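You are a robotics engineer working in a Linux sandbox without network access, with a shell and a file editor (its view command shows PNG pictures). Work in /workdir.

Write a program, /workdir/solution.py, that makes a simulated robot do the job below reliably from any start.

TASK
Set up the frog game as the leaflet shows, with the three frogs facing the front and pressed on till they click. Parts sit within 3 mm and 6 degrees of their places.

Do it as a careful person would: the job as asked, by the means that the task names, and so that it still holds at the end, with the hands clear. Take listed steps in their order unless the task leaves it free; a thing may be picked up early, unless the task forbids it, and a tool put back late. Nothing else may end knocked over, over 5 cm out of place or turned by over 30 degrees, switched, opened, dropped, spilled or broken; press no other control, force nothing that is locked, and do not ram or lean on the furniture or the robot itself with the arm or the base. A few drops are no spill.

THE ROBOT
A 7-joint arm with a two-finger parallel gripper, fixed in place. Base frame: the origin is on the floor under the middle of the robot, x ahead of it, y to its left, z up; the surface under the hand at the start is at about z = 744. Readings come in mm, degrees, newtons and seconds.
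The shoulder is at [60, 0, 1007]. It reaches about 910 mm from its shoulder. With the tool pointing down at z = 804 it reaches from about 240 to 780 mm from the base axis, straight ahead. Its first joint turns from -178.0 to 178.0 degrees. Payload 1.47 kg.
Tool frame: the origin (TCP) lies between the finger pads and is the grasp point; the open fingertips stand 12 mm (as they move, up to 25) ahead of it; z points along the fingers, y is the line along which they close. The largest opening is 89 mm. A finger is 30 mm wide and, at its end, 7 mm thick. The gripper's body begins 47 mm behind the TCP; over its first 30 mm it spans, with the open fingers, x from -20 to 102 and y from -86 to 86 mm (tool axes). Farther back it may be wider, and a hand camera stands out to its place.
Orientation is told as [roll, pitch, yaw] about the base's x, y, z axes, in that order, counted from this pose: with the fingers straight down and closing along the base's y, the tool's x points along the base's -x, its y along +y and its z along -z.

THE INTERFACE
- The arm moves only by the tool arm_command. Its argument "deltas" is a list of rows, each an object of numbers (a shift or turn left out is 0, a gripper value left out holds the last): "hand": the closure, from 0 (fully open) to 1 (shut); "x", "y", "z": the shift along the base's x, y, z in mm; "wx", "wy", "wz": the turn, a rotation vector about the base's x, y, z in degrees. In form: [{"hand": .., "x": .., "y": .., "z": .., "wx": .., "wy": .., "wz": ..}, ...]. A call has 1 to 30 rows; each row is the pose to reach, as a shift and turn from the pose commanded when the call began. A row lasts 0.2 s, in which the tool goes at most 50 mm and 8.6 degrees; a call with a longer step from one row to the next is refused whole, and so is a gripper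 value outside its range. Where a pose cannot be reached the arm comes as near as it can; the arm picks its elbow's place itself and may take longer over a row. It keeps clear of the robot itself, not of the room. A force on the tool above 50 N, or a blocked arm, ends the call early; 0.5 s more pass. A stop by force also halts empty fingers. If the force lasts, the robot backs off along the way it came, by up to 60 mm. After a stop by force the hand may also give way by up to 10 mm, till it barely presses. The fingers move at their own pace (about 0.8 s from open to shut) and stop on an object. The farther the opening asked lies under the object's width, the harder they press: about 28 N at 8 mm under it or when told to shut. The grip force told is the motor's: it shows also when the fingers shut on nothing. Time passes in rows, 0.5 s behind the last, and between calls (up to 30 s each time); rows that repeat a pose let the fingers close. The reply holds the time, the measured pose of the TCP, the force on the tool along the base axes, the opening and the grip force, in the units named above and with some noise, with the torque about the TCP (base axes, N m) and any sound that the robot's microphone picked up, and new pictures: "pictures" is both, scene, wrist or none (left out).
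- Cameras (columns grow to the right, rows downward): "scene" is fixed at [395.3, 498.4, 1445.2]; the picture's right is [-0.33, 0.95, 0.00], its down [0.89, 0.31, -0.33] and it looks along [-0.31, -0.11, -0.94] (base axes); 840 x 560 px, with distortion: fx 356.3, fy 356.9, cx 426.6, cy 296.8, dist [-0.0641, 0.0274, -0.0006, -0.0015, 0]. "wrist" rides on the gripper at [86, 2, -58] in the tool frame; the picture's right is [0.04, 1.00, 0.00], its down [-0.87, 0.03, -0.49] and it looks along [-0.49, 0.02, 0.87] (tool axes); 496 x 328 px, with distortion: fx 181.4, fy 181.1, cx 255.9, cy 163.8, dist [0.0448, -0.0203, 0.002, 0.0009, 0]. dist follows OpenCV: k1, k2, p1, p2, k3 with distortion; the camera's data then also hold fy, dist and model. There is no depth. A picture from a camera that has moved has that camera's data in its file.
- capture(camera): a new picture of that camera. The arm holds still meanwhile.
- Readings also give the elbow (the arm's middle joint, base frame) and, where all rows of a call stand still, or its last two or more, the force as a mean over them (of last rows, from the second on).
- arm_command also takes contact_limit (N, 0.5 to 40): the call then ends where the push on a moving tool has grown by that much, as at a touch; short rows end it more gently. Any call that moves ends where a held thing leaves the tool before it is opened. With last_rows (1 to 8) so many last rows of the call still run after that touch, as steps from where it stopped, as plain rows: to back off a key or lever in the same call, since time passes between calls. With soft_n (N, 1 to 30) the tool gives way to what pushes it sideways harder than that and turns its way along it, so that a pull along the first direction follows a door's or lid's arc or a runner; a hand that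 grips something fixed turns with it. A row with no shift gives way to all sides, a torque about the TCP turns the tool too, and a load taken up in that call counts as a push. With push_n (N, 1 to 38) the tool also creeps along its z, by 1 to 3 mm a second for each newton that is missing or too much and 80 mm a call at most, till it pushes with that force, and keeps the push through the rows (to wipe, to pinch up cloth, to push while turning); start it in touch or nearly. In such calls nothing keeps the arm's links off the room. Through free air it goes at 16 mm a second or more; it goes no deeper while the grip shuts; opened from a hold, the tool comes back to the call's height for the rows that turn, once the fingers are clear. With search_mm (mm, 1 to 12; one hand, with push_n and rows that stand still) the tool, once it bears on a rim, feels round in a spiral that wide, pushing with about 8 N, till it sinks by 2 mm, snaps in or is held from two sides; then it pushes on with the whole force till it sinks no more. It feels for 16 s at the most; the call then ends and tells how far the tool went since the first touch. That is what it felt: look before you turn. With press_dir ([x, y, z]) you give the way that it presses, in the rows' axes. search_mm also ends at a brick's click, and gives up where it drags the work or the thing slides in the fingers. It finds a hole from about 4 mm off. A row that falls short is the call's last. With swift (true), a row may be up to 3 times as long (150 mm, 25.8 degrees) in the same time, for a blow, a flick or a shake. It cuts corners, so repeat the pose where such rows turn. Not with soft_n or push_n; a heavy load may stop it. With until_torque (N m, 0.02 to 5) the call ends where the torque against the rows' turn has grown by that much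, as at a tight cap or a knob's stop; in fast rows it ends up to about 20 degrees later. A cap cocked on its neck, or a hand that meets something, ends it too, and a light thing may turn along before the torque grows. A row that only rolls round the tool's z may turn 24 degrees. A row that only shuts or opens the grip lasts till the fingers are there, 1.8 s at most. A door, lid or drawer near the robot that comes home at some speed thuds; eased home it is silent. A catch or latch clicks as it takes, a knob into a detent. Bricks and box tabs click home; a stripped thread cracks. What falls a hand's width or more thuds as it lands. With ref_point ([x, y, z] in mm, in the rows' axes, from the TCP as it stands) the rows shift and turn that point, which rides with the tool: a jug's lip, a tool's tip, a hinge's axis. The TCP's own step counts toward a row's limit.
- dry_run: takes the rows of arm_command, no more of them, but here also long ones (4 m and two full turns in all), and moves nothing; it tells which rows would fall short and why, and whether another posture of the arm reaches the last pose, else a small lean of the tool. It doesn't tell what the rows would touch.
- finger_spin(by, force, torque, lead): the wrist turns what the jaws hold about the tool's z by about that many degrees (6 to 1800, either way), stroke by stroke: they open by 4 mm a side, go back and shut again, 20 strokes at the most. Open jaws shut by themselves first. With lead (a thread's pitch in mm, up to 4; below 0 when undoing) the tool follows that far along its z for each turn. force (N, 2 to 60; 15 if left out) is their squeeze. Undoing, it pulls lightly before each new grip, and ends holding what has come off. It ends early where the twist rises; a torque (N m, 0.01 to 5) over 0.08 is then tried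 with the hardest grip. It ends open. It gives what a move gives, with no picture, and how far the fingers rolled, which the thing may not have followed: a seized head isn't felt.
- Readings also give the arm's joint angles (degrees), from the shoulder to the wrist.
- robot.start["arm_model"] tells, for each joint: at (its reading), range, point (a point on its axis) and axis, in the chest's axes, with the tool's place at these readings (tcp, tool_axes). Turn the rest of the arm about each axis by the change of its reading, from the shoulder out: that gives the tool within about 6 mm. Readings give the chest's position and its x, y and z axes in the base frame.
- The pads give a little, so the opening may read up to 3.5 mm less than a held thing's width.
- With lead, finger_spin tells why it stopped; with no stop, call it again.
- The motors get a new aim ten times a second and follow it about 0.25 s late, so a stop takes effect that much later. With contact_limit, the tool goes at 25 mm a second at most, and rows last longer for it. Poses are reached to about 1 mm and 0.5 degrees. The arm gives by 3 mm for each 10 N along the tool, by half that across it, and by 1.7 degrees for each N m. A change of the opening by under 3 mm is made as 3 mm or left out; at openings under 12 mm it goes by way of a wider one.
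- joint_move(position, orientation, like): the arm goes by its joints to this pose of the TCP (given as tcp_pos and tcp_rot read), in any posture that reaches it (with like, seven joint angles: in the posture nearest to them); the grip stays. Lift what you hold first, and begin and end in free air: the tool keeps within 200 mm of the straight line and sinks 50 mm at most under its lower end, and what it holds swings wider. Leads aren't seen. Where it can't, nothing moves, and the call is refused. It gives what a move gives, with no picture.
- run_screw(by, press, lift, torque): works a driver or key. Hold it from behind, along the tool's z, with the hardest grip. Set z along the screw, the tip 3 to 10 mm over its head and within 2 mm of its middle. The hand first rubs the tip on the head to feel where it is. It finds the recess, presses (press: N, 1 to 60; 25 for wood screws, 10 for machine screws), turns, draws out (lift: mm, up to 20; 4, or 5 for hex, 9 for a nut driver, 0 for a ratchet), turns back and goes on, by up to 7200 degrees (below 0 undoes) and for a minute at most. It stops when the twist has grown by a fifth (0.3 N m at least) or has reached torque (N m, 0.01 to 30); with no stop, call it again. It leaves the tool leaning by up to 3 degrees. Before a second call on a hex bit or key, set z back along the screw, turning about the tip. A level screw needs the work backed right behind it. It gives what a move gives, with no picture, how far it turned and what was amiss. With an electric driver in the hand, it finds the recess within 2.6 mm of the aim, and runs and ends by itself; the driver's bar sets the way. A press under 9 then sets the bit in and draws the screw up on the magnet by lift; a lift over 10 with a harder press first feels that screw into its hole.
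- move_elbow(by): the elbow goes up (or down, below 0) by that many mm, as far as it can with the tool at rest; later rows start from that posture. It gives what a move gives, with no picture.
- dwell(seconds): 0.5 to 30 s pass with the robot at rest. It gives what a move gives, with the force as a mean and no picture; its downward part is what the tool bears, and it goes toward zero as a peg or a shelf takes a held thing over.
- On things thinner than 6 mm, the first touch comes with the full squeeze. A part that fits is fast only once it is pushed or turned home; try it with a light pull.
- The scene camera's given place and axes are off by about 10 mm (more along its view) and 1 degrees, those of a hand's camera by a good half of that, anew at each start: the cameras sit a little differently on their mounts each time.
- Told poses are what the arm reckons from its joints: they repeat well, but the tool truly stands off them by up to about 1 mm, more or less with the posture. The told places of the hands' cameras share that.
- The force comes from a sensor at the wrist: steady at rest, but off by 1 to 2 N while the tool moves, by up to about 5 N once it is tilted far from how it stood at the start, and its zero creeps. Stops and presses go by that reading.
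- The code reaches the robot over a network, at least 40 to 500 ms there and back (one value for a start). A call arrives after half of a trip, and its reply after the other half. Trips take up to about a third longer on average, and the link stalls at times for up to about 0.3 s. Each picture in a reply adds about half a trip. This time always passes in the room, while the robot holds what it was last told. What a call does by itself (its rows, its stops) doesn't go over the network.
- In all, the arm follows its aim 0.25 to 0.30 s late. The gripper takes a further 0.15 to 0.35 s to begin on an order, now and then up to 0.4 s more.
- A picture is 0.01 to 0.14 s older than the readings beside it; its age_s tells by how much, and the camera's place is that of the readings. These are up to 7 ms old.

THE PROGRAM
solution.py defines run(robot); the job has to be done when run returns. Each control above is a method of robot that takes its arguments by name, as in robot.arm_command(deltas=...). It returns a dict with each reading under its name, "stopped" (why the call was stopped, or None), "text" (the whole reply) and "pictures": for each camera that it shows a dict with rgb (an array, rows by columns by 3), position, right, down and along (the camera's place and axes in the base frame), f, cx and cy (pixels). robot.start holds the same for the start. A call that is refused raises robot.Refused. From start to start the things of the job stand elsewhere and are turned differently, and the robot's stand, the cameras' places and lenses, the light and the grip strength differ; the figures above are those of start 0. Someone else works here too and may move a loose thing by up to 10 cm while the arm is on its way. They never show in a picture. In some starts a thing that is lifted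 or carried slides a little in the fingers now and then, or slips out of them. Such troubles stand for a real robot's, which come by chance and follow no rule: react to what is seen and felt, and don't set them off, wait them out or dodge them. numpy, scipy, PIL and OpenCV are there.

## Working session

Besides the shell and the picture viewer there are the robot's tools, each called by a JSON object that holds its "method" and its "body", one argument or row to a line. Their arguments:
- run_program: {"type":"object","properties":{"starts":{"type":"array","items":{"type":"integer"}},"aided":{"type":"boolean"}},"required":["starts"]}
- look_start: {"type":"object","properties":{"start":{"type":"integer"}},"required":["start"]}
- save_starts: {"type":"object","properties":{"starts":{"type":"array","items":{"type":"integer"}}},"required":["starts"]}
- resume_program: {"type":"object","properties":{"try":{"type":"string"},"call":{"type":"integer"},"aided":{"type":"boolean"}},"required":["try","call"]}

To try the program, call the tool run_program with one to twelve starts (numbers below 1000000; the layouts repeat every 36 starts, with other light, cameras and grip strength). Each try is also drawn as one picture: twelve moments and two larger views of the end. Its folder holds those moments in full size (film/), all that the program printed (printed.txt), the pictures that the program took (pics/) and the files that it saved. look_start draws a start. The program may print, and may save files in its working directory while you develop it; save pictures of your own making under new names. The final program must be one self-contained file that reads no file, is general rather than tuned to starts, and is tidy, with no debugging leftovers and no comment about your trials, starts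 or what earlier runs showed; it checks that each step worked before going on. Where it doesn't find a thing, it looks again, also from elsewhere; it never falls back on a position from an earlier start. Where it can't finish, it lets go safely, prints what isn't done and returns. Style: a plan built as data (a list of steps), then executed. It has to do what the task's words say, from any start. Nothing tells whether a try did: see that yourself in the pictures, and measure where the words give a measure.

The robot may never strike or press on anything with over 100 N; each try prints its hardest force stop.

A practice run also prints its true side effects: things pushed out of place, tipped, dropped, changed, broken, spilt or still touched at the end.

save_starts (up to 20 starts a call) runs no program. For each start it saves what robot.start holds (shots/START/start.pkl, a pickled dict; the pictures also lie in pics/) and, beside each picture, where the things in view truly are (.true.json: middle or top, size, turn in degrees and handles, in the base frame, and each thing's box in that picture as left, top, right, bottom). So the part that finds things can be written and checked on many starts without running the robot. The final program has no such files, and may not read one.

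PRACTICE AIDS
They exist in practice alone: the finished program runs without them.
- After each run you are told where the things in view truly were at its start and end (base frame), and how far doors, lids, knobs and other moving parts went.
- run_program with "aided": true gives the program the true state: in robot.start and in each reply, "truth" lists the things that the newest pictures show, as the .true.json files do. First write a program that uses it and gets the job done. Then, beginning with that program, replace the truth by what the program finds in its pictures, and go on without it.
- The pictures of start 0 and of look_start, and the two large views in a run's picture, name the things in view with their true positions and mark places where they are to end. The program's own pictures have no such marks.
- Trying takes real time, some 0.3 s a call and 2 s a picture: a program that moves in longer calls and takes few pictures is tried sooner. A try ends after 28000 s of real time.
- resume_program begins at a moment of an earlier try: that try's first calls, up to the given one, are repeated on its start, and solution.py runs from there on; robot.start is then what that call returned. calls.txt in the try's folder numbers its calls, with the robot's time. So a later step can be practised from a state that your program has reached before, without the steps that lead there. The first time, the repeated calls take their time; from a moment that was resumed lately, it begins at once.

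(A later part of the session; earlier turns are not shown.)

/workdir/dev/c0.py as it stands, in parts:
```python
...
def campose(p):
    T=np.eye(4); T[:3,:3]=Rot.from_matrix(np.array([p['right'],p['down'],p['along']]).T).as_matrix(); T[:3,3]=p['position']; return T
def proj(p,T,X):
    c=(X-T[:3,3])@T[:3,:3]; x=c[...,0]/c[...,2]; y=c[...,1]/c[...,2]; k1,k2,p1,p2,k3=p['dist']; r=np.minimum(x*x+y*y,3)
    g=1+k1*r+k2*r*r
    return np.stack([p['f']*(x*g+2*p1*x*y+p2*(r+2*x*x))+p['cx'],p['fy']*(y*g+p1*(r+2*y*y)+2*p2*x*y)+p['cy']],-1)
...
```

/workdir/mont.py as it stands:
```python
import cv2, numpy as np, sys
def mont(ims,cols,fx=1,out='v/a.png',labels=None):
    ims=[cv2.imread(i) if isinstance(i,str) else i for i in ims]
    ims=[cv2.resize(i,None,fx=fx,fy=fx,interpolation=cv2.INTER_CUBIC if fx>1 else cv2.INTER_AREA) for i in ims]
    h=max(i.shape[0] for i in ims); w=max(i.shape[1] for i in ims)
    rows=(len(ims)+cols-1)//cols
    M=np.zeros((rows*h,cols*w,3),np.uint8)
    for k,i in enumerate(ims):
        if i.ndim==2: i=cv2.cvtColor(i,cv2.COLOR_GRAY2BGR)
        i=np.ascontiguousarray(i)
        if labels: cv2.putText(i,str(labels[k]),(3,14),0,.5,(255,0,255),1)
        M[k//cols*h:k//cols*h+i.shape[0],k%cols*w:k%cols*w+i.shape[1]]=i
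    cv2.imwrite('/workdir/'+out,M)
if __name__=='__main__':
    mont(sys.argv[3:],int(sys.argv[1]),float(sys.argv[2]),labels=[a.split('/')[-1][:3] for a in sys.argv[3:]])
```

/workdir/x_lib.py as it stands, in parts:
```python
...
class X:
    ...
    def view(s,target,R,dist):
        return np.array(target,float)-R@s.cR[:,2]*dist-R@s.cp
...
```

View /workdir/v/a.png

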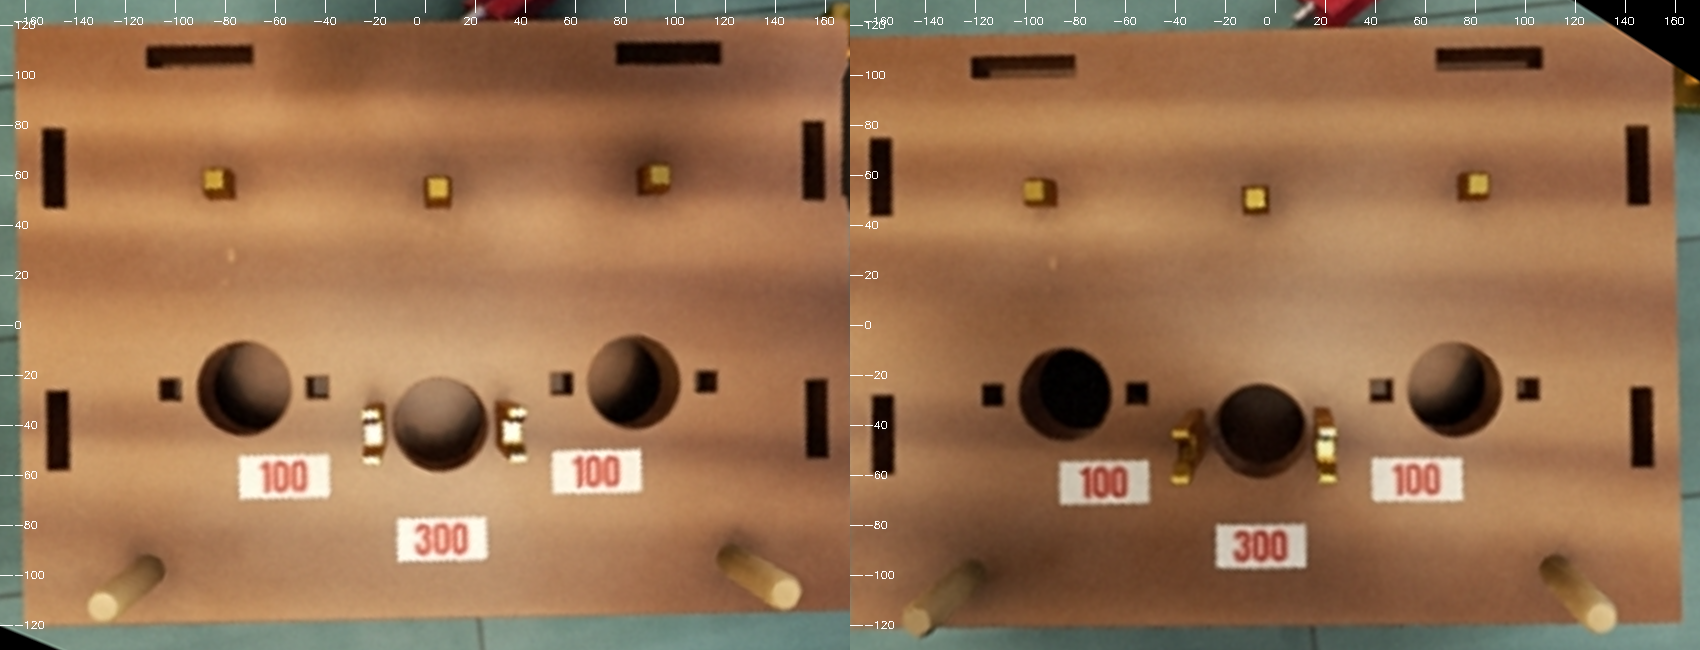

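```bash
cd /workdir
cat > src/10_geometry.py <<'E'
# ---------------------------------------------------------------- geometry

X, Y, Z = np.eye(3)


def unit(v):
    return np.asarray(v, float) / np.linalg.norm(v)


def turn(axis, degrees):
    return Rotation.from_rotvec(np.asarray(axis, float) * np.radians(degrees)).as_matrix()


def rotvec(rot):
    return Rotation.from_matrix(rot).as_rotvec(degrees=True)


def pose(position=(0, 0, 0), rot=np.eye(3)):
    out = np.eye(4)
    out[:3, :3], out[:3, 3] = rot, position
    return out


def twist(v):
    """The pose for a shift and a rotation vector."""
    return pose(v[:3], turn(v[3:6], 1))


def inverse(p):
    return pose(-p[:3, :3].T @ p[:3, 3], p[:3, :3].T)


def apply(p, points):
    return np.asarray(points) @ p[:3, :3].T + p[:3, 3]


def shifted(p, shift):
    return pose(p[:3, 3] + shift, p[:3, :3])


def nudged(p, v):
    """The pose shifted and turned about its own origin, in its parent's axes."""
    return pose(p[:3, 3] + v[:3], turn(v[3:6], 1) @ p[:3, :3])


def apart(a, b):
    """Distance and angle between two poses."""
    return np.linalg.norm(a[:3, 3] - b[:3, 3]), np.linalg.norm(rotvec(a[:3, :3].T @ b[:3, :3]))


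def heading(v):
    return np.degrees(np.arctan2(v[1], v[0]))


def wrap(degrees):
    return (degrees + 180) % 360 - 180


def box(low, high):
    return np.array(list(itertools.product(*zip(low, high))), float)


def rect(x, y, width, depth, z=0):
    return np.array([[x + i * width / 2, y + j * depth / 2, z] for i, j in ((-1, -1), (1, -1), (1, 1), (-1, 1))])


def disc(x, y, radius, z=0, corners=24):
    a = np.linspace(0, 2 * np.pi, corners, endpoint=False)
    return np.c_[x + radius * np.cos(a), y + radius * np.sin(a), np.full(corners, z)]


def ellipsoid(centre, radii, pitch=0, corners=150):
    k = np.arange(corners) + 0.5
    height, a = 1 - 2 * k / corners, np.pi * (1 + 5 ** 0.5) * k
    ball = np.c_[np.sqrt(1 - height ** 2) * np.cos(a), np.sqrt(1 - height ** 2) * np.sin(a), height]
    return (ball * radii) @ turn(X, pitch).T + centre


def least_squares(residuals, count, spread, prior, steps=2):
    """Robust Gauss-Newton from zero. `prior` gives further residuals that are not down-weighted."""
    v = np.zeros(count)
    r0, p0 = residuals(v), prior(v)
    jac = np.array([residuals(e) - r0 for e in np.eye(count) * 1e-3]).T * 1e3
    jac_prior = np.array([prior(e) - p0 for e in np.eye(count) * 1e-3]).T * 1e3
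    for _ in range(steps):
        weighted = jac.T / (1 + ((r0 + jac @ v) / spread) ** 2) ** 2
        v = -np.linalg.solve(weighted @ jac + jac_prior.T @ jac_prior, weighted @ r0 + jac_prior.T @ p0)
    return v, r0 + jac @ v


E
cat > dev/c1.py <<'E'
import sys, itertools, pickle, time; sys.path.insert(0,'/workdir')
import numpy as np, cv2
from scipy.spatial.transform import Rotation
from scipy.spatial import ConvexHull
from mont import mont
np.set_printoptions(precision=2,suppress=True,linewidth=170)
exec(open('/workdir/src/10_geometry.py').read())
from dev.c0 import campose, proj, Rof
class V:
    def __init__(s,r,cam='wrist'):
        s.p=r['pictures'][cam]; s.told=campose(s.p); s.rgb=s.p['rgb']; s.im=s.rgb.astype(np.float32); s.r=r; s.cam=s.told
    def project(s,P,cam=None): return proj(s.p,s.cam if cam is None else cam,P)
def sample(im,uv):
    uv=uv.astype(np.float32); return cv2.remap(im,uv[...,0],uv[...,1],cv2.INTER_LINEAR,borderMode=cv2.BORDER_REPLICATE)
def outline(view,pieces,T,union=True,step=2.5,trim=1.5):
    V_=np.vstack(pieces); uv=view.project(apply(T,V_)); k=0; I=[];J=[];own=[];hulls=[]
    zc=(apply(T,V_)-view.cam[:3,3])@view.cam[:3,2]
    for n,p in enumerate(pieces):
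        if zc[k:k+len(p)].min()>5:
            h=cv2.convexHull(uv[k:k+len(p)].astype(np.float32),returnPoints=False)[:,0]+k
            I+=list(h);J+=list(np.roll(h,-1));own+=[n]*len(h);hulls.append((n,h))
        k+=len(p)
    I,J,own=map(np.array,(I,J,own)); d=uv[J]-uv[I]; l=np.linalg.norm(d,axis=1)+1e-9; nrm=np.c_[d[:,1],-d[:,0]]/l[:,None]
    c=np.r_[0,np.cumsum(l)]; a=np.arange(0,c[-1],step); e=np.searchsorted(c,a,side='right')-1; t=(a-c[e])/l[e]
    P=V_[I[e]]*(1-t[:,None])+V_[J[e]]*t[:,None]; q=view.project(apply(T,P))
    q2=view.project(apply(T,P+(V_[J[e]]-V_[I[e]])*1e-3))-q; n2=np.c_[q2[:,1],-q2[:,0]]/(np.linalg.norm(q2,axis=1)[:,None]+1e-12)
    H,W=view.rgb.shape[:2]
    ok=(q[:,0]>3)&(q[:,0]<W-4)&(q[:,1]>3)&(q[:,1]<H-4)
    if union:
        for n,h in hulls:
            m=own==n
            ok&=(own[e]==n)|(((q+n2*trim)@nrm[m].T-(uv[I[m]]*nrm[m]).sum(1)).max(1)>0.3)&((q@nrm[m].T-(uv[I[m]]*nrm[m]).sum(1)).max(1)>-0.1)
    return I[e][ok],J[e][ok],t[ok],q[ok],n2[ok],own[e][ok]
def match(im,q,n,reach,sign=None):
    s=np.arange(-reach-1.5,reach+1.51,.5); tg=np.c_[-n[:,1],n[:,0]]
    prof=sum(sample(im,q[:,None]+n[:,None]*s[None,:,None]+tg[:,None]*k) for k in (-1,0,1))/3
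    g=prof[:,4:]+prof[:,3:-1]-prof[:,1:-3]-prof[:,:-4]; s=s[2:-2]
    g=np.linalg.norm(g,axis=2) if g.ndim==3 else g*(-1 if sign is None else sign[:,None])
    a,b,c=g[:,:-2],g[:,1:-1],g[:,2:]; s=s[1:-1]
    sc=np.where((b>=a)&(b>c),b,0)*np.exp(-.5*(s/reach)**2)
    k=sc.argmax(1); r=np.arange(len(q)); a,b,c=a[r,k],b[r,k],c[r,k]
    return s[k]+.25*np.clip((a-c)/np.minimum(a-2*b+c,-1e-9),-1,1),sc[r,k]/2
def draw(view,q,fx=2,col=(255,0,255),crop=None):
    im=cv2.resize(view.rgb[...,::-1],None,fx=fx,fy=fx,interpolation=cv2.INTER_CUBIC)
    for u,v in q:
        u,v=int(round((u+.5)*fx-.5)),int(round((v+.5)*fx-.5))
        if 0<=u<im.shape[1] and 0<=v<im.shape[0]: im[v,u]=col
    if crop:
        c=((q.min(0)+q.max(0))/2*fx).astype(int); r=int(crop*fx); im=cv2.copyMakeBorder(im,r,r,r,r,0)[c[1]:c[1]+2*r,c[0]:c[0]+2*r]
    return im
E
cat > dev/fit_base.py <<'E'
from dev.c1 import *
L=pickle.load(open('runs/005_start2/log.pkl','rb'))
vs=[V(r) for r in L[:17]]
P0=dict(D=230,bx=91,by=103,bw=41.5,bd=9,sx=147,sy1=60,sy2=-41,sw=9,sd=31,hx=75.5,hy=-25,my=-40,hr=18,ax=28,aw=9,lx=60.5,ly=-59,ly2=-84,lw=35,ld=17,ay=-25)
def shape(p):
    globals().update(p)
    o=[rect(0,0,320,D)]
    o+=[rect(i*bx,by,bw,bd) for i in(-1,1)]+[rect(i*sx,y,sw,sd) for i in(-1,1) for y in(sy1,sy2)]
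    o+=[disc(-hx,hy,hr),disc(hx,hy,hr),disc(0,my,hr)]+[rect(i*hx+j*ax,ay,aw,aw) for i in(-1,1) for j in(-1,1)]
    o+=[rect(-lx,ly,lw,ld),rect(lx,ly,lw,ld),rect(0,ly2,lw,ld)]
    return o
keys=list(P0); x=np.r_[275,421,734+66,-51,92.8,np.zeros(6),list(P0.values())]
def un(x): return pose(x[:3],turn(Z,x[3])*x[4]/100),twist(x[5:11]),shape(dict(zip(keys,x[11:])))
for it,reach in enumerate([12,12,10,8,6,5,4,3,3,3,2,2,2,2]):
    T,C,S=un(x); M=[]
    for v in (vs if it>4 else vs[:9]):
        v.cam=v.told@C; i,j,t,q,n,own=outline(v,S,T,False); d,st=match(v.im,q,n,reach); ok=st>20
        M.append((v,i[ok],j[ok],t[ok,None],(q+n*d[:,None])[ok],n[ok]))
    def res(d):
        T,C,S=un(x+d); W=apply(T,np.vstack(S))
        return np.concatenate([((v.project(W[i]*(1-t)+W[j]*t,v.told@C)-q)*n).sum(1) for v,i,j,t,q,n in M])
    w=np.r_[np.ones(11)*.1,np.ones(len(keys))*(100 if it<7 else .1)]
    d,r=least_squares(res,len(x),reach/2.5,lambda d:d*w,4); x+=d
    print(it,x[:11],np.median(abs(r)),len(r))
print({k:round(float(a),2) for k,a in zip(keys,x[11:])})
k=0
for m in M: print(np.median(abs(r[k:k+len(m[1])])).round(2),end=' '); k+=len(m[1])
pickle.dump(x[:11],open('dev/cal2.pkl','wb'))
mont([draw(vs[i],outline(vs[i],S,T,False)[3],1.7) for i in (2,9,12,15)],2)
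E
PYTHONPATH=. python3 dev/fit_base.py
```

```text
Traceback (most recent call last):
  File "/workdir/dev/fit_base.py", line 1, in <module>
    from dev.c1 import *
  File "/workdir/dev/c1.py", line 2, in <module>
    import numpy as np, cv2
ModuleNotFoundError: No module named 'cv2'
```

View /workdir/v/a.png

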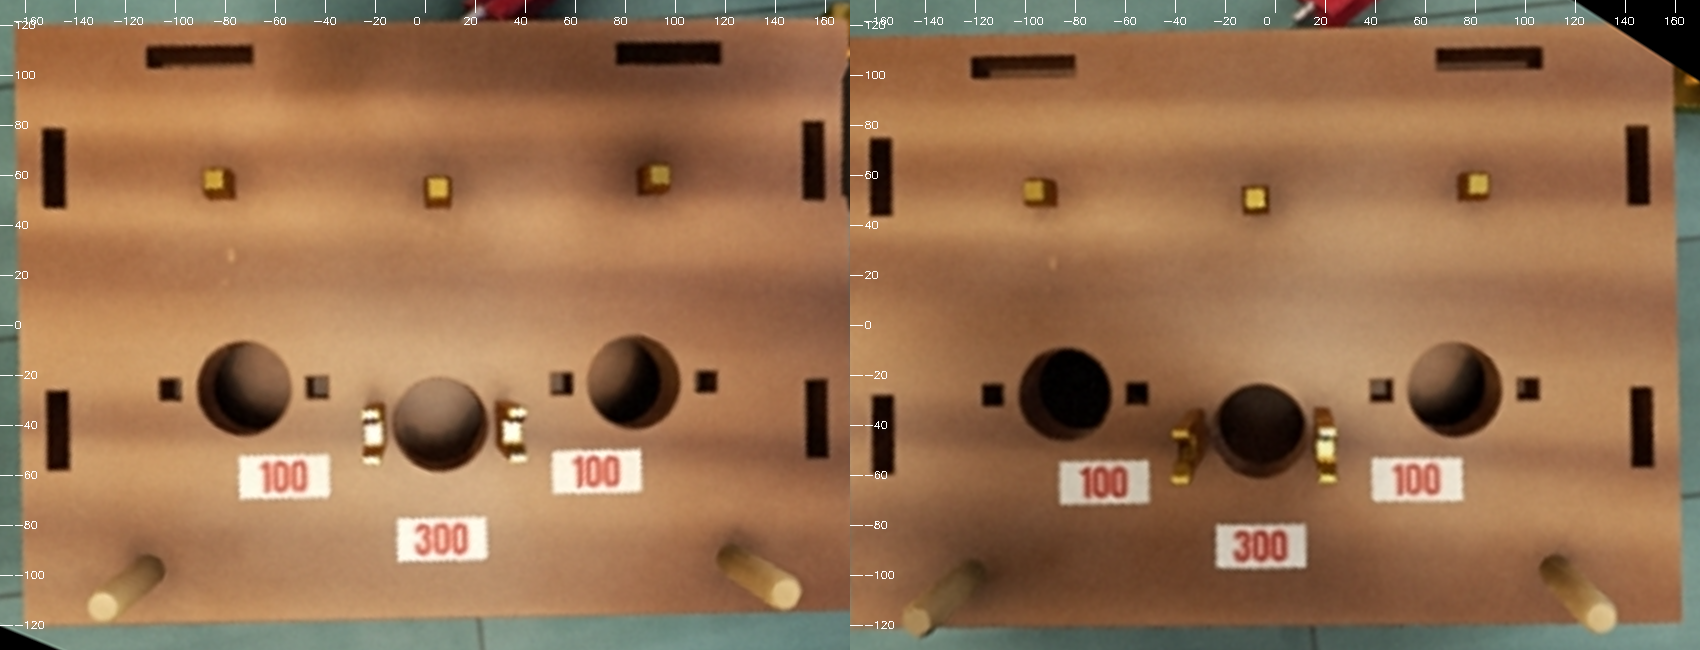

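```bash
cd /workdir; python3 -m dev.fit_base
```

```text
0 [274.53 421.2  798.35 -48.98  94.41   7.54  -2.51   6.26   0.12  -0.79  -1.56] 0.9757456189899827 6471
1 [274.56 421.39 798.91 -50.28  92.72   6.94  -4.26  10.6   -0.23  -0.67   0.  ] 0.4145896695128727 7205
2 [274.57 421.39 798.87 -50.29  92.69   6.99  -4.17  10.73  -0.21  -0.68   0.01] 0.39156810117668717 7246
3 [274.58 421.39 798.91 -50.31  92.85   6.98  -4.18  10.41  -0.22  -0.67   0.04] 0.36034430833163467 7227
4 [274.59 421.4  798.94 -50.34  92.9    6.99  -4.1   10.33  -0.2   -0.67   0.07] 0.3269537880642039 7213
5 [274.58 421.35 799.26 -50.39  92.54   6.91  -3.82  10.86  -0.17  -0.66   0.12] 0.31589761136737576 13667
6 [274.57 421.35 799.24 -50.39  92.55   6.92  -3.81  10.89  -0.16  -0.66   0.13] 0.3011210856420016 13629
7 [274.66 421.43 799.23 -50.4   92.74   6.89  -3.83  10.97  -0.16  -0.65   0.13] 0.17653973780873636 13595
8 [274.67 421.44 799.24 -50.4   92.74   6.89  -3.82  10.96  -0.16  -0.66   0.13] 0.17183875515724528 13557
9 [274.67 421.44 799.24 -50.4   92.74   6.89  -3.82  10.96  -0.16  -0.66   0.13] 0.17132975348010065 13558
10 [274.66 421.43 799.18 -50.4   92.74   6.9   -3.85  11.01  -0.17  -0.66   0.12] 0.1681890456489349 13497
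11 [274.66 421.43 799.18 -50.4   92.74   6.9   -3.85  11.01  -0.17  -0.66   0.12] 0.16784112470629953 13492
12 [274.66 421.43 799.18 -50.4   92.74   6.9   -3.85  11.02  -0.17  -0.66   0.12] 0.16750018754850893 13495
13 [274.66 421.43 799.18 -50.4   92.74   6.9   -3.85  11.01  -0.17  -0.66   0.12] 0.16797745363340066 13493
{'D': 229.36, 'bx': 89.9, 'by': 101.84, 'bw': 40.81, 'bd': 8.79, 'sx': 145.94, 'sy1': 59.89, 'sy2': -40.05, 'sw': 8.77, 'sd': 30.8, 'hx': 74.97, 'hy': -25.05, 'my': -40.06, 'hr': 18.15, 'ax': 28.01, 'aw': 8.77, 'lx': 60.06, 'ly': -59.2, 'ly2': -84.29, 'lw': 34.39, 'ld': 16.38, 'ay': -25.04}
0.17 0.3 0.18 0.21 0.14 0.12 0.15 0.13 0.18 0.21 0.2 0.24 0.18 0.28 0.15 0.12 0.12 
```

```bash
cd /workdir
cat >> dev/c1.py <<'E'
def load2():
    L=pickle.load(open('/workdir/runs/005_start2/log.pkl','rb')); c=pickle.load(open('/workdir/dev/cal2.pkl','rb'))
    vs=[V(r) for r in L]
    for v in vs: v.cam=v.told@twist(c[5:11])
    return vs,c
def fitshape(groups,P0,reaches,fixed=(),hold=0,wt=.3,minst=15,ims=None,union=True,step=1.5,anchor=0.0):
    """groups: list of (views, fn(params)->world pieces)"""
    keys=[k for k in P0 if k not in fixed]; x=np.array([P0[k] for k in keys],float); x0=x.copy()
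    par=lambda x:{**P0,**dict(zip(keys,x))}
    for it,reach in enumerate(reaches):
        M=[]
        for vs,fn in groups:
            S=fn(par(x)); m=[]
            for v in vs:
                i,j,t,q,n,own=outline(v,S,np.eye(4),union,step)
                if not len(q): continue
                d,st=match(ims(v) if ims and reach>2 else v.im,q,n,reach); ok=st>minst
                m.append((v,i[ok],j[ok],t[ok,None],(q+n*d[:,None])[ok],n[ok]))
            M.append(m)
        def res(d):
            o=[]
            for (vs,fn),m in zip(groups,M):
                W=np.vstack(fn(par(x+d)))
                o+=[((v.project(W[i]*(1-t)+W[j]*t)-q)*n).sum(1) for v,i,j,t,q,n in m]
            return np.concatenate(o)
        w=np.array([100 if it<hold and not k.startswith('_') else wt for k in keys])
        d,r=least_squares(res,len(x),reach/2,lambda d:np.r_[d*w,(x+d-x0)*anchor],4); x+=d
    print('med',np.median(abs(r)).round(3),len(r)); P={k:round(float(a),2) for k,a in par(x).items()}; print(', '.join(f'{k}={v}' for k,v in P.items())); return P
def show(groups,P,fx,crop,cols,out='v/a.png',union=True,every=1):
    o=[]
    for vs,fn in groups:
        for v in vs[::every]:
            q=outline(v,fn(P),np.eye(4),union,1.)[3]
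            if len(q): o.append(draw(v,q,fx,crop=crop))
    mont(o,cols,out=out)
E
cat > dev/fit_frog.py <<'E'
from dev.c1 import *
from types import SimpleNamespace as NS
vs,c=load2(); s=c[4]/100; z0=c[2]-70*s
P0=dict(_x1=643,_y1=287,_a1=-47,_x2=492,_y2=339,_a2=-54,_x3=0,_y3=0,_z3=0,_a3=0,_t3=0,_z1=0,_z2=0,k=72,W=46,D=56,H=12,W2=33,D2=40,H2=12,
 by=5,bz=15,ba=16,bb=21,bc=14,bp=-30, hx=16,hy=11,hz=7,ha=7,hb=13,hc=8,hp=0, fx=11,fy=-14,fz=8,fa=3,fb=4,fc=10,
 jy=-15,jz=24,ja=15,jb=15,jc=4,jp=0, uy=-10,uz=39,ua=14,ub=16,uc=5,up=-35, ex=8,ey=-4,ez=43,er=4.5)
def frog(p,k,W,D,H):
    o=[ellipsoid((0,p.by,p.bz),(p.ba,p.bb,p.bc),p.bp),ellipsoid((0,p.jy,p.jz),(p.ja,p.jb,p.jc),p.jp),ellipsoid((0,p.uy,p.uz),(p.ua,p.ub,p.uc),p.up)]
    for i in(-1,1): o+=[ellipsoid((i*p.hx,p.hy,p.hz),(p.ha,p.hb,p.hc),p.hp),ellipsoid((i*p.fx,p.fy,p.fz),(p.fa,p.fb,p.fc)),ellipsoid((i*p.ex,p.ey,p.ez),[p.er]*3)]
    return [box((-W/2,-D/2,0),(W/2,D/2,H))]+[a*k+[0,0,H] for a in o]
def f1(p): p=NS(**p); T=pose((p._x1,p._y1,z0+p._z1),turn(Z,p._a1)); return [apply(T,a*s) for a in frog(p,p.k/100,p.W2,p.D2,p.H2)]
def f2(p): p=NS(**p); T=pose((p._x2,p._y2,z0+p._z2),turn(Z,p._a2)); return [apply(T,a*s) for a in frog(p,1,p.W,p.D,p.H)]
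def f3(p): p=NS(**p); T=pose((603+p._x3,-13+p._y3,750+p._z3),turn(Z,p._a3)@turn(Y,-90+p._t3))@pose((0,0,-24*s)); return [apply(T,a*s) for a in frog(p,p.k/100,p.W2,p.D2,p.H2)]
def ims(v):
    l=np.log(v.im+8); return np.clip((l[...,1]-l[...,2]-.05)*400,0,200).astype(np.float32)
best=[]
for a in range(0,360,10):
    sc=0
    for v in vs[24:31]:
        i,j,t,q,n,own=outline(v,f3({**P0,'_a3':a}),np.eye(4)); sc+=match(ims(v),q,n,4)[1].mean()
    best.append((sc,a))
print(sorted(best)[-3:]); P0['_a3']=max(best)[1]
G=[(vs[17:24],f1),(vs[24:31],f3),([vs[i] for i in (31,32,33,34,35,36,38)],f2)]
P=fitshape(G,P0,[8,6,6,5,4,4,3,3,3,2,2,2],hold=2,ims=ims,wt=1,anchor=.15)
show(G,P,3,47,6)
E
python3 -m dev.fit_frog
```

```text
[(np.float64(296.5719835745129), 180), (np.float64(344.9450458829167), 200), (np.float64(494.6908452291609), 190)]
med 0.268 3428
_x1=643.29, _y1=288.78, _a1=-46.93, _x2=493.14, _y2=340.76, _a2=-53.74, _x3=0.56, _y3=-0.15, _z3=0.36, _a3=191.7, _t3=-0.17, _z1=0.3, _z2=-0.54, k=72.19, W=46.62, D=52.79, H=13.79, W2=34.0, D2=38.36, H2=12.39, by=2.33, bz=15.25, ba=16.83, bb=22.55, bc=14.4, bp=-32.3, hx=15.91, hy=10.83, hz=9.02, ha=7.77, hb=13.63, hc=8.91, hp=-1.42, fx=14.68, fy=-13.5, fz=10.79, fa=2.22, fb=4.92, fc=11.84, jy=-15.14, jz=22.95, ja=15.32, jb=15.72, jc=5.41, jp=-7.67, uy=-7.87, uz=36.7, ua=15.84, ub=17.99, uc=5.63, up=-42.71, ex=9.87, ey=-4.18, ez=40.9, er=4.89
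```

View /workdir/v/a.png

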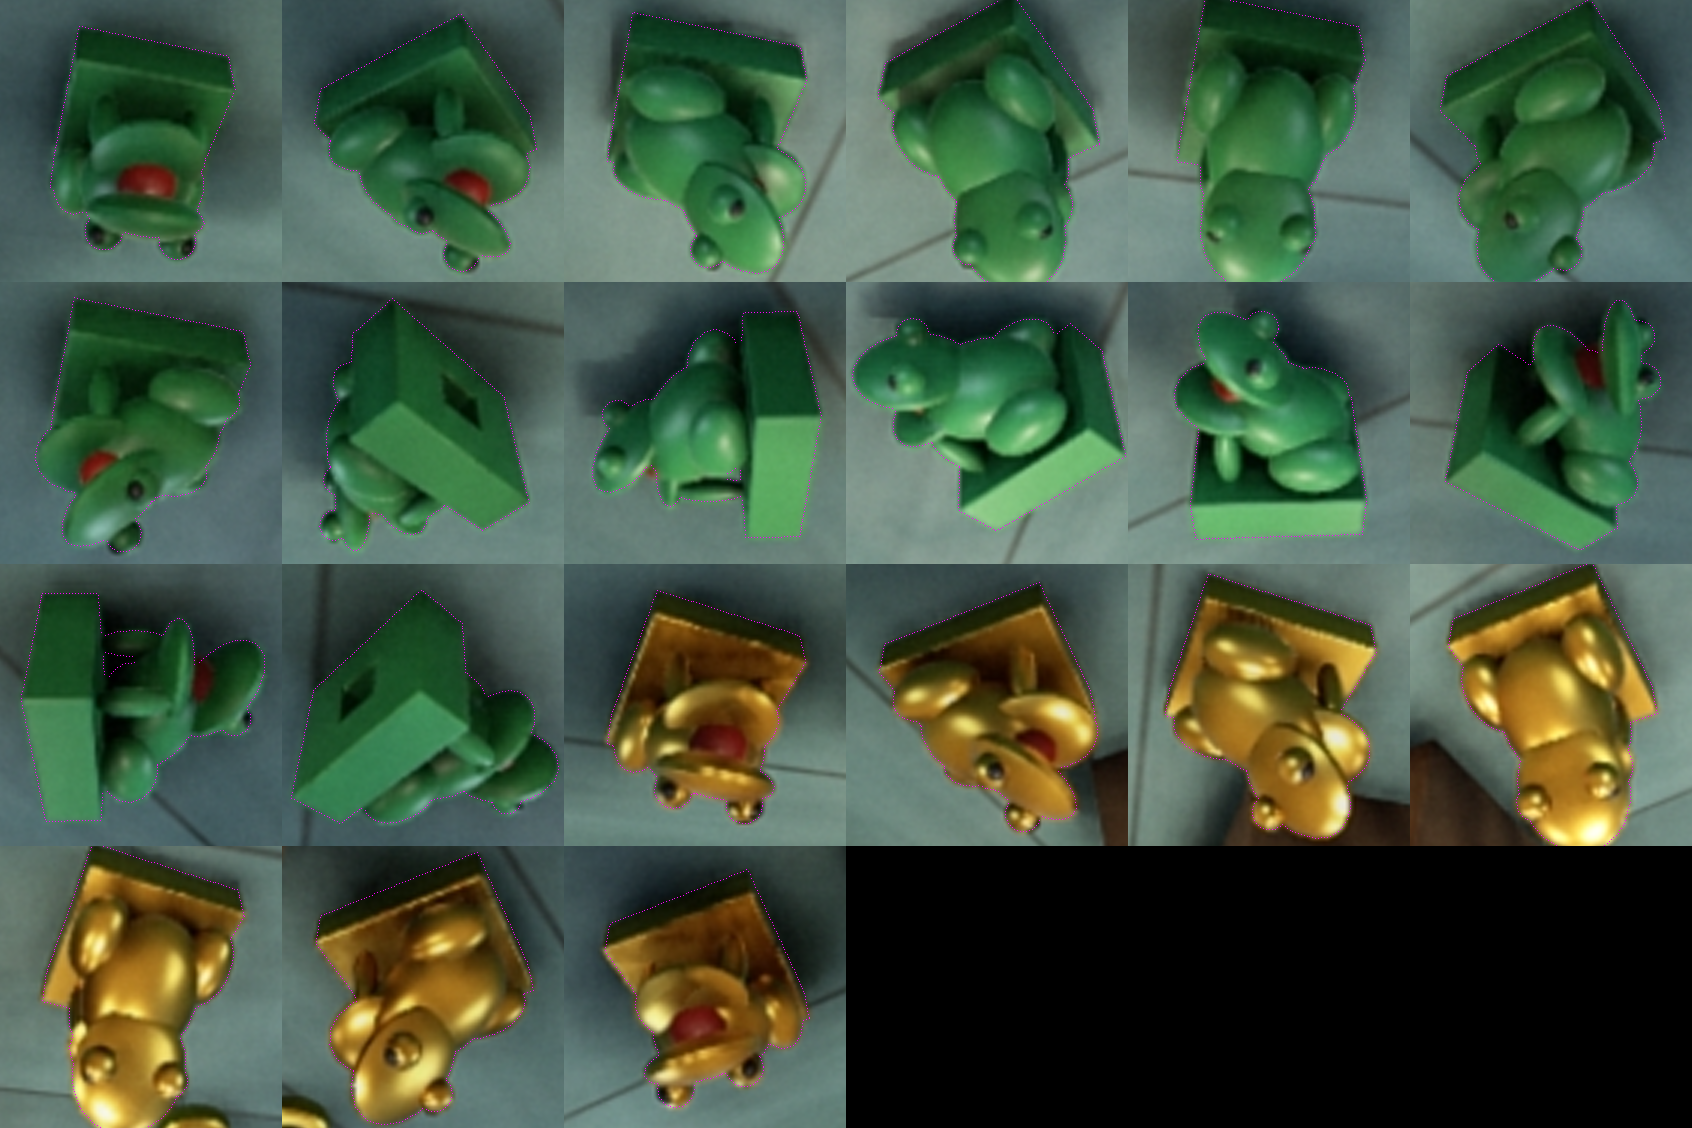

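```bash
cd /workdir; cat >> dev/fit_frog.py <<'E'
P.update(H=12,H2=12,k=72,_z1=0,_z2=0)
P=fitshape(G,P,[3,2,2,2],fixed=('H','H2','k','_z1','_z2'),wt=1,anchor=.15)
def sock(p):
    p=NS(**{**P,**p}); T=pose((603+p._x3,-13+p._y3,750+p._z3),turn(Z,p._a3)@turn(Y,-90+p._t3))@pose((0,0,-24*s)); return [apply(T,rect(p.sx,p.sy,p.sw,p.sd)*s)]
fitshape([([vs[24],vs[30]],sock)],dict(sx=0,sy=0,sw=11,sd=11),[3,2,2,2],minst=8)
E
python3 -m dev.fit_frog | tail -4
python3 - <<'E'
from dev.c1 import *
vs,c=load2(); s=c[4]/100; B=pose(c[:3],turn(Z,c[3])*s)
def crop(i,P,r=35,fx=4):
    u,v=vs[i].project(np.array(P,float)).astype(int); im=cv2.copyMakeBorder(vs[i].rgb[...,::-1],r,r,r,r,0)[v:v+2*r,u:u+2*r]
    return cv2.resize((255*(im/255)**.7).astype(np.uint8),(280,280),interpolation=cv2.INTER_CUBIC)
o=[crop(i,apply(B,P),r) for i,P,r in [(16,(-25,-40,15),40),(12,(-25,-40,20),45),(12,(25,-40,20),40),(11,(-25,-40,20),25),(11,(25,-40,20),25),(13,(25,-40,20),30),(16,(0,50,3),18),(15,(83,52,3),22),(12,(0,50,3),16),(10,(-83,52,3),16),(4,(-83,52,3),16),(13,(112,-93,20),30)]]
o+=[crop(i,(415,489,747),35) for i in (4,5,7,12,14,3)]
mont(o,6)
E
```

```text
med 0.273 3446
_x1=643.26, _y1=288.74, _a1=-46.98, _x2=493.12, _y2=340.75, _a2=-53.72, _x3=0.49, _y3=-0.11, _z3=0.38, _a3=191.74, _t3=-0.34, _z1=0.0, _z2=0.0, k=72.0, W=47.14, D=53.48, H=12.0, W2=33.89, D2=38.37, H2=12.0, by=2.58, bz=16.02, ba=17.0, bb=22.43, bc=14.43, bp=-32.51, hx=15.84, hy=10.8, hz=9.88, ha=8.02, hb=13.83, hc=8.9, hp=-1.4, fx=14.56, fy=-13.7, fz=11.43, fa=2.43, fb=4.64, fc=12.48, jy=-15.43, jz=23.87, ja=15.4, jb=15.35, jc=5.33, jp=-7.19, uy=-7.79, uz=37.57, ua=15.89, ub=18.2, uc=5.69, up=-43.34, ex=9.89, ey=-4.15, ez=41.97, er=4.93
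med 0.169 67
sx=0.66, sy=-0.08, sw=9.68, sd=11.3
```

View /workdir/v/a.png

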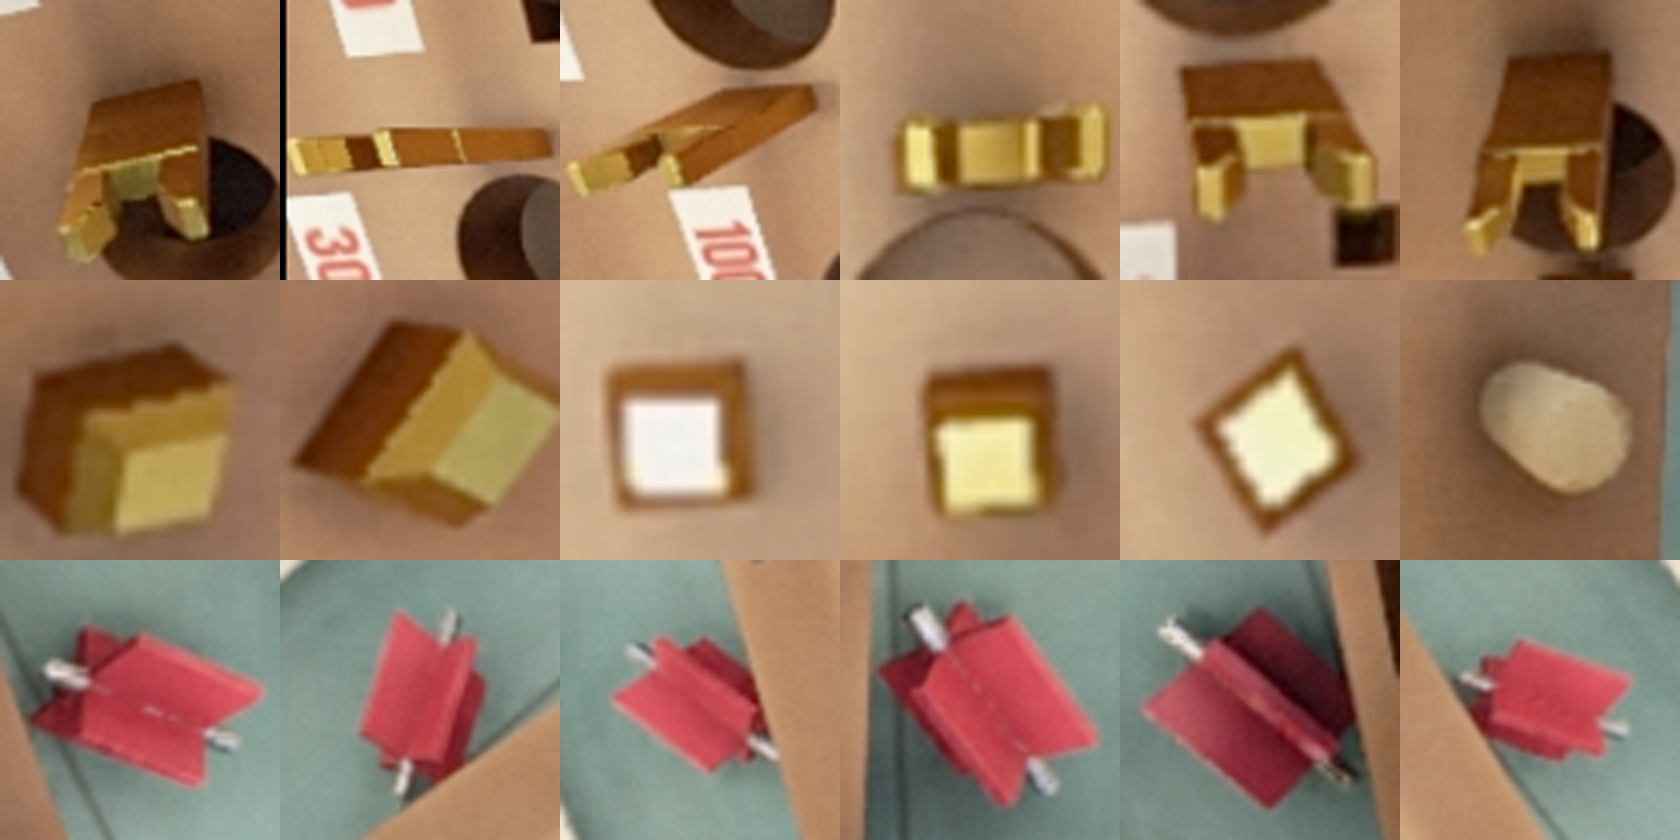

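```bash
cd /workdir; cat > dev/fit_misc.py <<'E'
from dev.c1 import *
from types import SimpleNamespace as NS
vs,c=load2(); s=c[4]/100; z0=c[2]-70*s; B=pose(c[:3],turn(Z,c[3])*s)
def W(T,l): return [apply(T,a) for a in l]
def pegs(p):
    p=NS(**p); return W(B,[np.vstack([rect(x,y,p.w,p.w),rect(x,y,p.w,p.w,p.h1),rect(x,y,p.w2,p.w2,p.h)]) for x,y in((-p.x,p.y),(p.x,p.y),(0,p.y0))])
def pegtop(p):
    p=NS(**p); return W(B,[rect(x,y,p.w2,p.w2,p.h) for x,y in((-p.x,p.y),(p.x,p.y),(0,p.y0))])
P=fitshape([(vs[1:17],pegs)],dict(x=82,y=52,y0=48,w=10,h1=7,w2=6.5,h=10),[5,4,3,2,2,2]); fitshape([(vs[1:17],pegtop)],P,[2,2,1.5,1.5])
def posts(p):
    p=NS(**p); return W(B,[np.vstack([disc(x,p.y,p.r),disc(x,p.y,p.r,p.h1),disc(x,p.y,p.r2,p.h)]) for x in(-p.x,p.x)])
fitshape([(vs[1:17],posts)],dict(x=112,y=-93,r=5.5,h1=33,r2=4.5,h=36),[5,4,3,2,2,2],anchor=.1)
def cr(p):
    p=NS(**p); o=[]
    for x in(-p.x,p.x):
        o.append(np.vstack([rect(x,p.y,p.t,p.w),rect(x,p.y,p.t,p.w,p.h)]))
        for j in(-1,1): o.append(np.vstack([rect(x,p.y+j*(p.w+p.g)/4,p.t,(p.w-p.g)/2,p.h-1),rect(x,p.y+j*(p.w2+p.g2)/4,p.t,(p.w2-p.g2)/2,p.h2)]))
    return W(B,o)
G=[(vs[9:17],cr)];P=fitshape(G,dict(x=25,y=-40,t=5,w=15,h=24,g=6,w2=17,g2=12,h2=35),[6,5,4,3,2,2,2],anchor=.1); show(G,P,2.5,56,6,'v/b.png')
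def wheel(p):
    p=NS(**p); T=pose((p._x,p._y,p._z),turn(Z,p._a)*s)
    return W(T,[box((-p.l,-p.r,-p.t),(p.l,p.r,p.t))@turn(X,a) for a in(45,-45)]+[np.vstack([disc(0,0,p.ar,z,12) for z in(-p.al,p.al)])@turn(Y,90)])
fitshape([([vs[i] for i in (4,5,7,12,14,3)],wheel)],dict(_x=415,_y=489,_z=747,_a=-13,l=19,r=18,t=1.5,ar=2.5,al=31),[4,3,3,2,2,2],anchor=.1)
G=[]
def ring(x,y,k):
    def f(p): return W(pose((x+p['_x%d'%k],y+p['_y%d'%k],z0+p['_z']),np.eye(3)*s),[np.vstack([disc(0,0,p['r']-p['c'],0),disc(0,0,p['r'],p['c']),disc(0,0,p['r'],p['h']-p['c']),disc(0,0,p['r']-p['c'],p['h'])])])
    return f
fitshape([(vs[39:44],ring(495,52,0)),(vs[33:36]+vs[42:45],ring(459,246,1)),(vs[33:36]+vs[42:45],ring(542,168,2))],dict(_x0=0,_y0=0,_x1=0,_y1=0,_x2=0,_y2=0,_z=0,r=15.5,c=1,h=10),[4,3,2,2,2],anchor=.1)
def prism(xz,t=8): return np.array([[x,y,z] for x,z in xz for y in(-t/2,t/2)])
def arch(p):
    o=[box((i*28-p.w/2,-4,0),(i*28+p.w/2,4,p.h)) for i in(-1,1)]
    a=np.radians(np.linspace(0,180,13))
    for a0,a1 in zip(a,a[1:]): o.append(prism([(r*np.cos(b),p.h+r*np.sin(b)*p.e) for r in(28-p.w/2,28+p.w/2) for b in(a0,a1)],p.t))
    return o
def ar(k):
    def f(p): p=NS(**p); return W(pose((p._x,p._y,z0+20*s),turn(Z,p._a)*s)@pose((0,k*p.d,0)),arch(p))
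    return f
def ah(p): p=NS(**p); return W(pose((p._x,p._y,z0),turn(Z,p._a)*s),[box((-p.W,-p.D,0),(p.W,p.D,p.H))])
G=[(vs[39:45],f) for f in (ar(-1),ar(1),ah)]
P=fitshape(G,dict(_x=407,_y=116,_a=-27,d=24,w=12,h=14,e=1,t=8,W=45,D=42,H=20),[5,4,3,2,2,2],anchor=.1)
o=[draw(v,np.vstack([outline(v,f(P),np.eye(4),True,1)[3] for _,f in G]),2,crop=70) for v in vs[39:45]]; mont(o,6,out='v/c.png')
def bb(p):
    p=NS(**p); x=np.linspace(-150,150,13); zs=[p.z6,p.z5,p.z4,p.z3,p.z2,p.z1]; zs=zs+[p.z0]+zs[::-1]
    return W(pose((p._x,p._y,z0+20*s),turn(Z,p._a)@turn(X,p._t)*s),[prism([(-150,0),(150,0)]+list(zip(x,zs)))])
G=[(vs[45:52]+[vs[0]],bb)]
P=fitshape(G,dict(_x=130,_y=623,_a=-133,_t=0,z0=115,z1=114,z2=111,z3=106,z4=100,z5=93,z6=85),[10,8,5,4,3,2,2,2],anchor=.1); show(G,P,.85,None,4,'v/d.png')
def sb(k):
    def f(p):
        p=NS(**p); return W(pose((p._x,p._y,z0+20*s),turn(Z,p._a)*s)@pose((0,k*p.d,0)),[prism([(-p.l,0),(p.l,0),(p.l,p.h),(p.k,p.h2),(-p.l,p.h0)])])
    return f
G=[([vs[i] for i in(46,47,48,49,50,51)],sb(k)) for k in(0,1)]
P=fitshape(G,dict(_x=92,_y=660,_a=47,d=58,l=82,h=75,k=50,h2=75,h0=28),[8,5,4,3,2,2,2],anchor=.1)
ims=[cv2.imread(f'v/{k}.png') for k in 'bcd']; w=max(i.shape[1] for i in ims)
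cv2.imwrite('v/a.png',np.vstack([cv2.copyMakeBorder(i[:280] if k==0 else i,0,0,0,w-i.shape[1],0) for k,i in enumerate(ims)]))
E
python3 -m dev.fit_misc
```

```text
med 0.248 1306
x=82.03, y=52.07, y0=48.02, w=9.93, h1=3.9, w2=5.93, h=10.43
med 0.156 756
x=82.03, y=52.0, y0=47.99, w=9.93, h1=3.9, w2=6.53, h=10.09
med 0.198 1198
x=112.06, y=-94.08, r=5.95, h1=31.94, r2=4.54, h=34.2
med 0.307 1458
x=23.95, y=-40.01, t=5.69, w=17.6, h=23.38, g=4.27, w2=17.24, g2=11.87, h2=35.8
med 0.247 655
_x=414.4, _y=488.9, _z=747.11, _a=-12.41, l=19.31, r=17.77, t=1.77, ar=0.91, al=30.67
med 0.246 839
_x0=0.18, _y0=0.17, _x1=-0.84, _y1=0.53, _x2=-0.45, _y2=0.09, _z=0.0, r=15.0, c=-0.07, h=9.35
med 0.214 3295
_x=406.74, _y=116.84, _a=-27.14, d=23.98, w=11.74, h=14.78, e=0.99, t=7.71, W=44.78, D=41.7, H=20.18
med 0.234 3421
_x=129.26, _y=622.12, _a=-132.59, _t=0.05, z0=115.08, z1=114.48, z2=112.94, z3=110.28, z4=105.98, z5=99.61, z6=86.02
med 0.216 2735
_x=91.08, _y=660.18, _a=47.37, d=58.07, l=81.58, h=74.81, k=58.1, h2=74.79, h0=29.38
```

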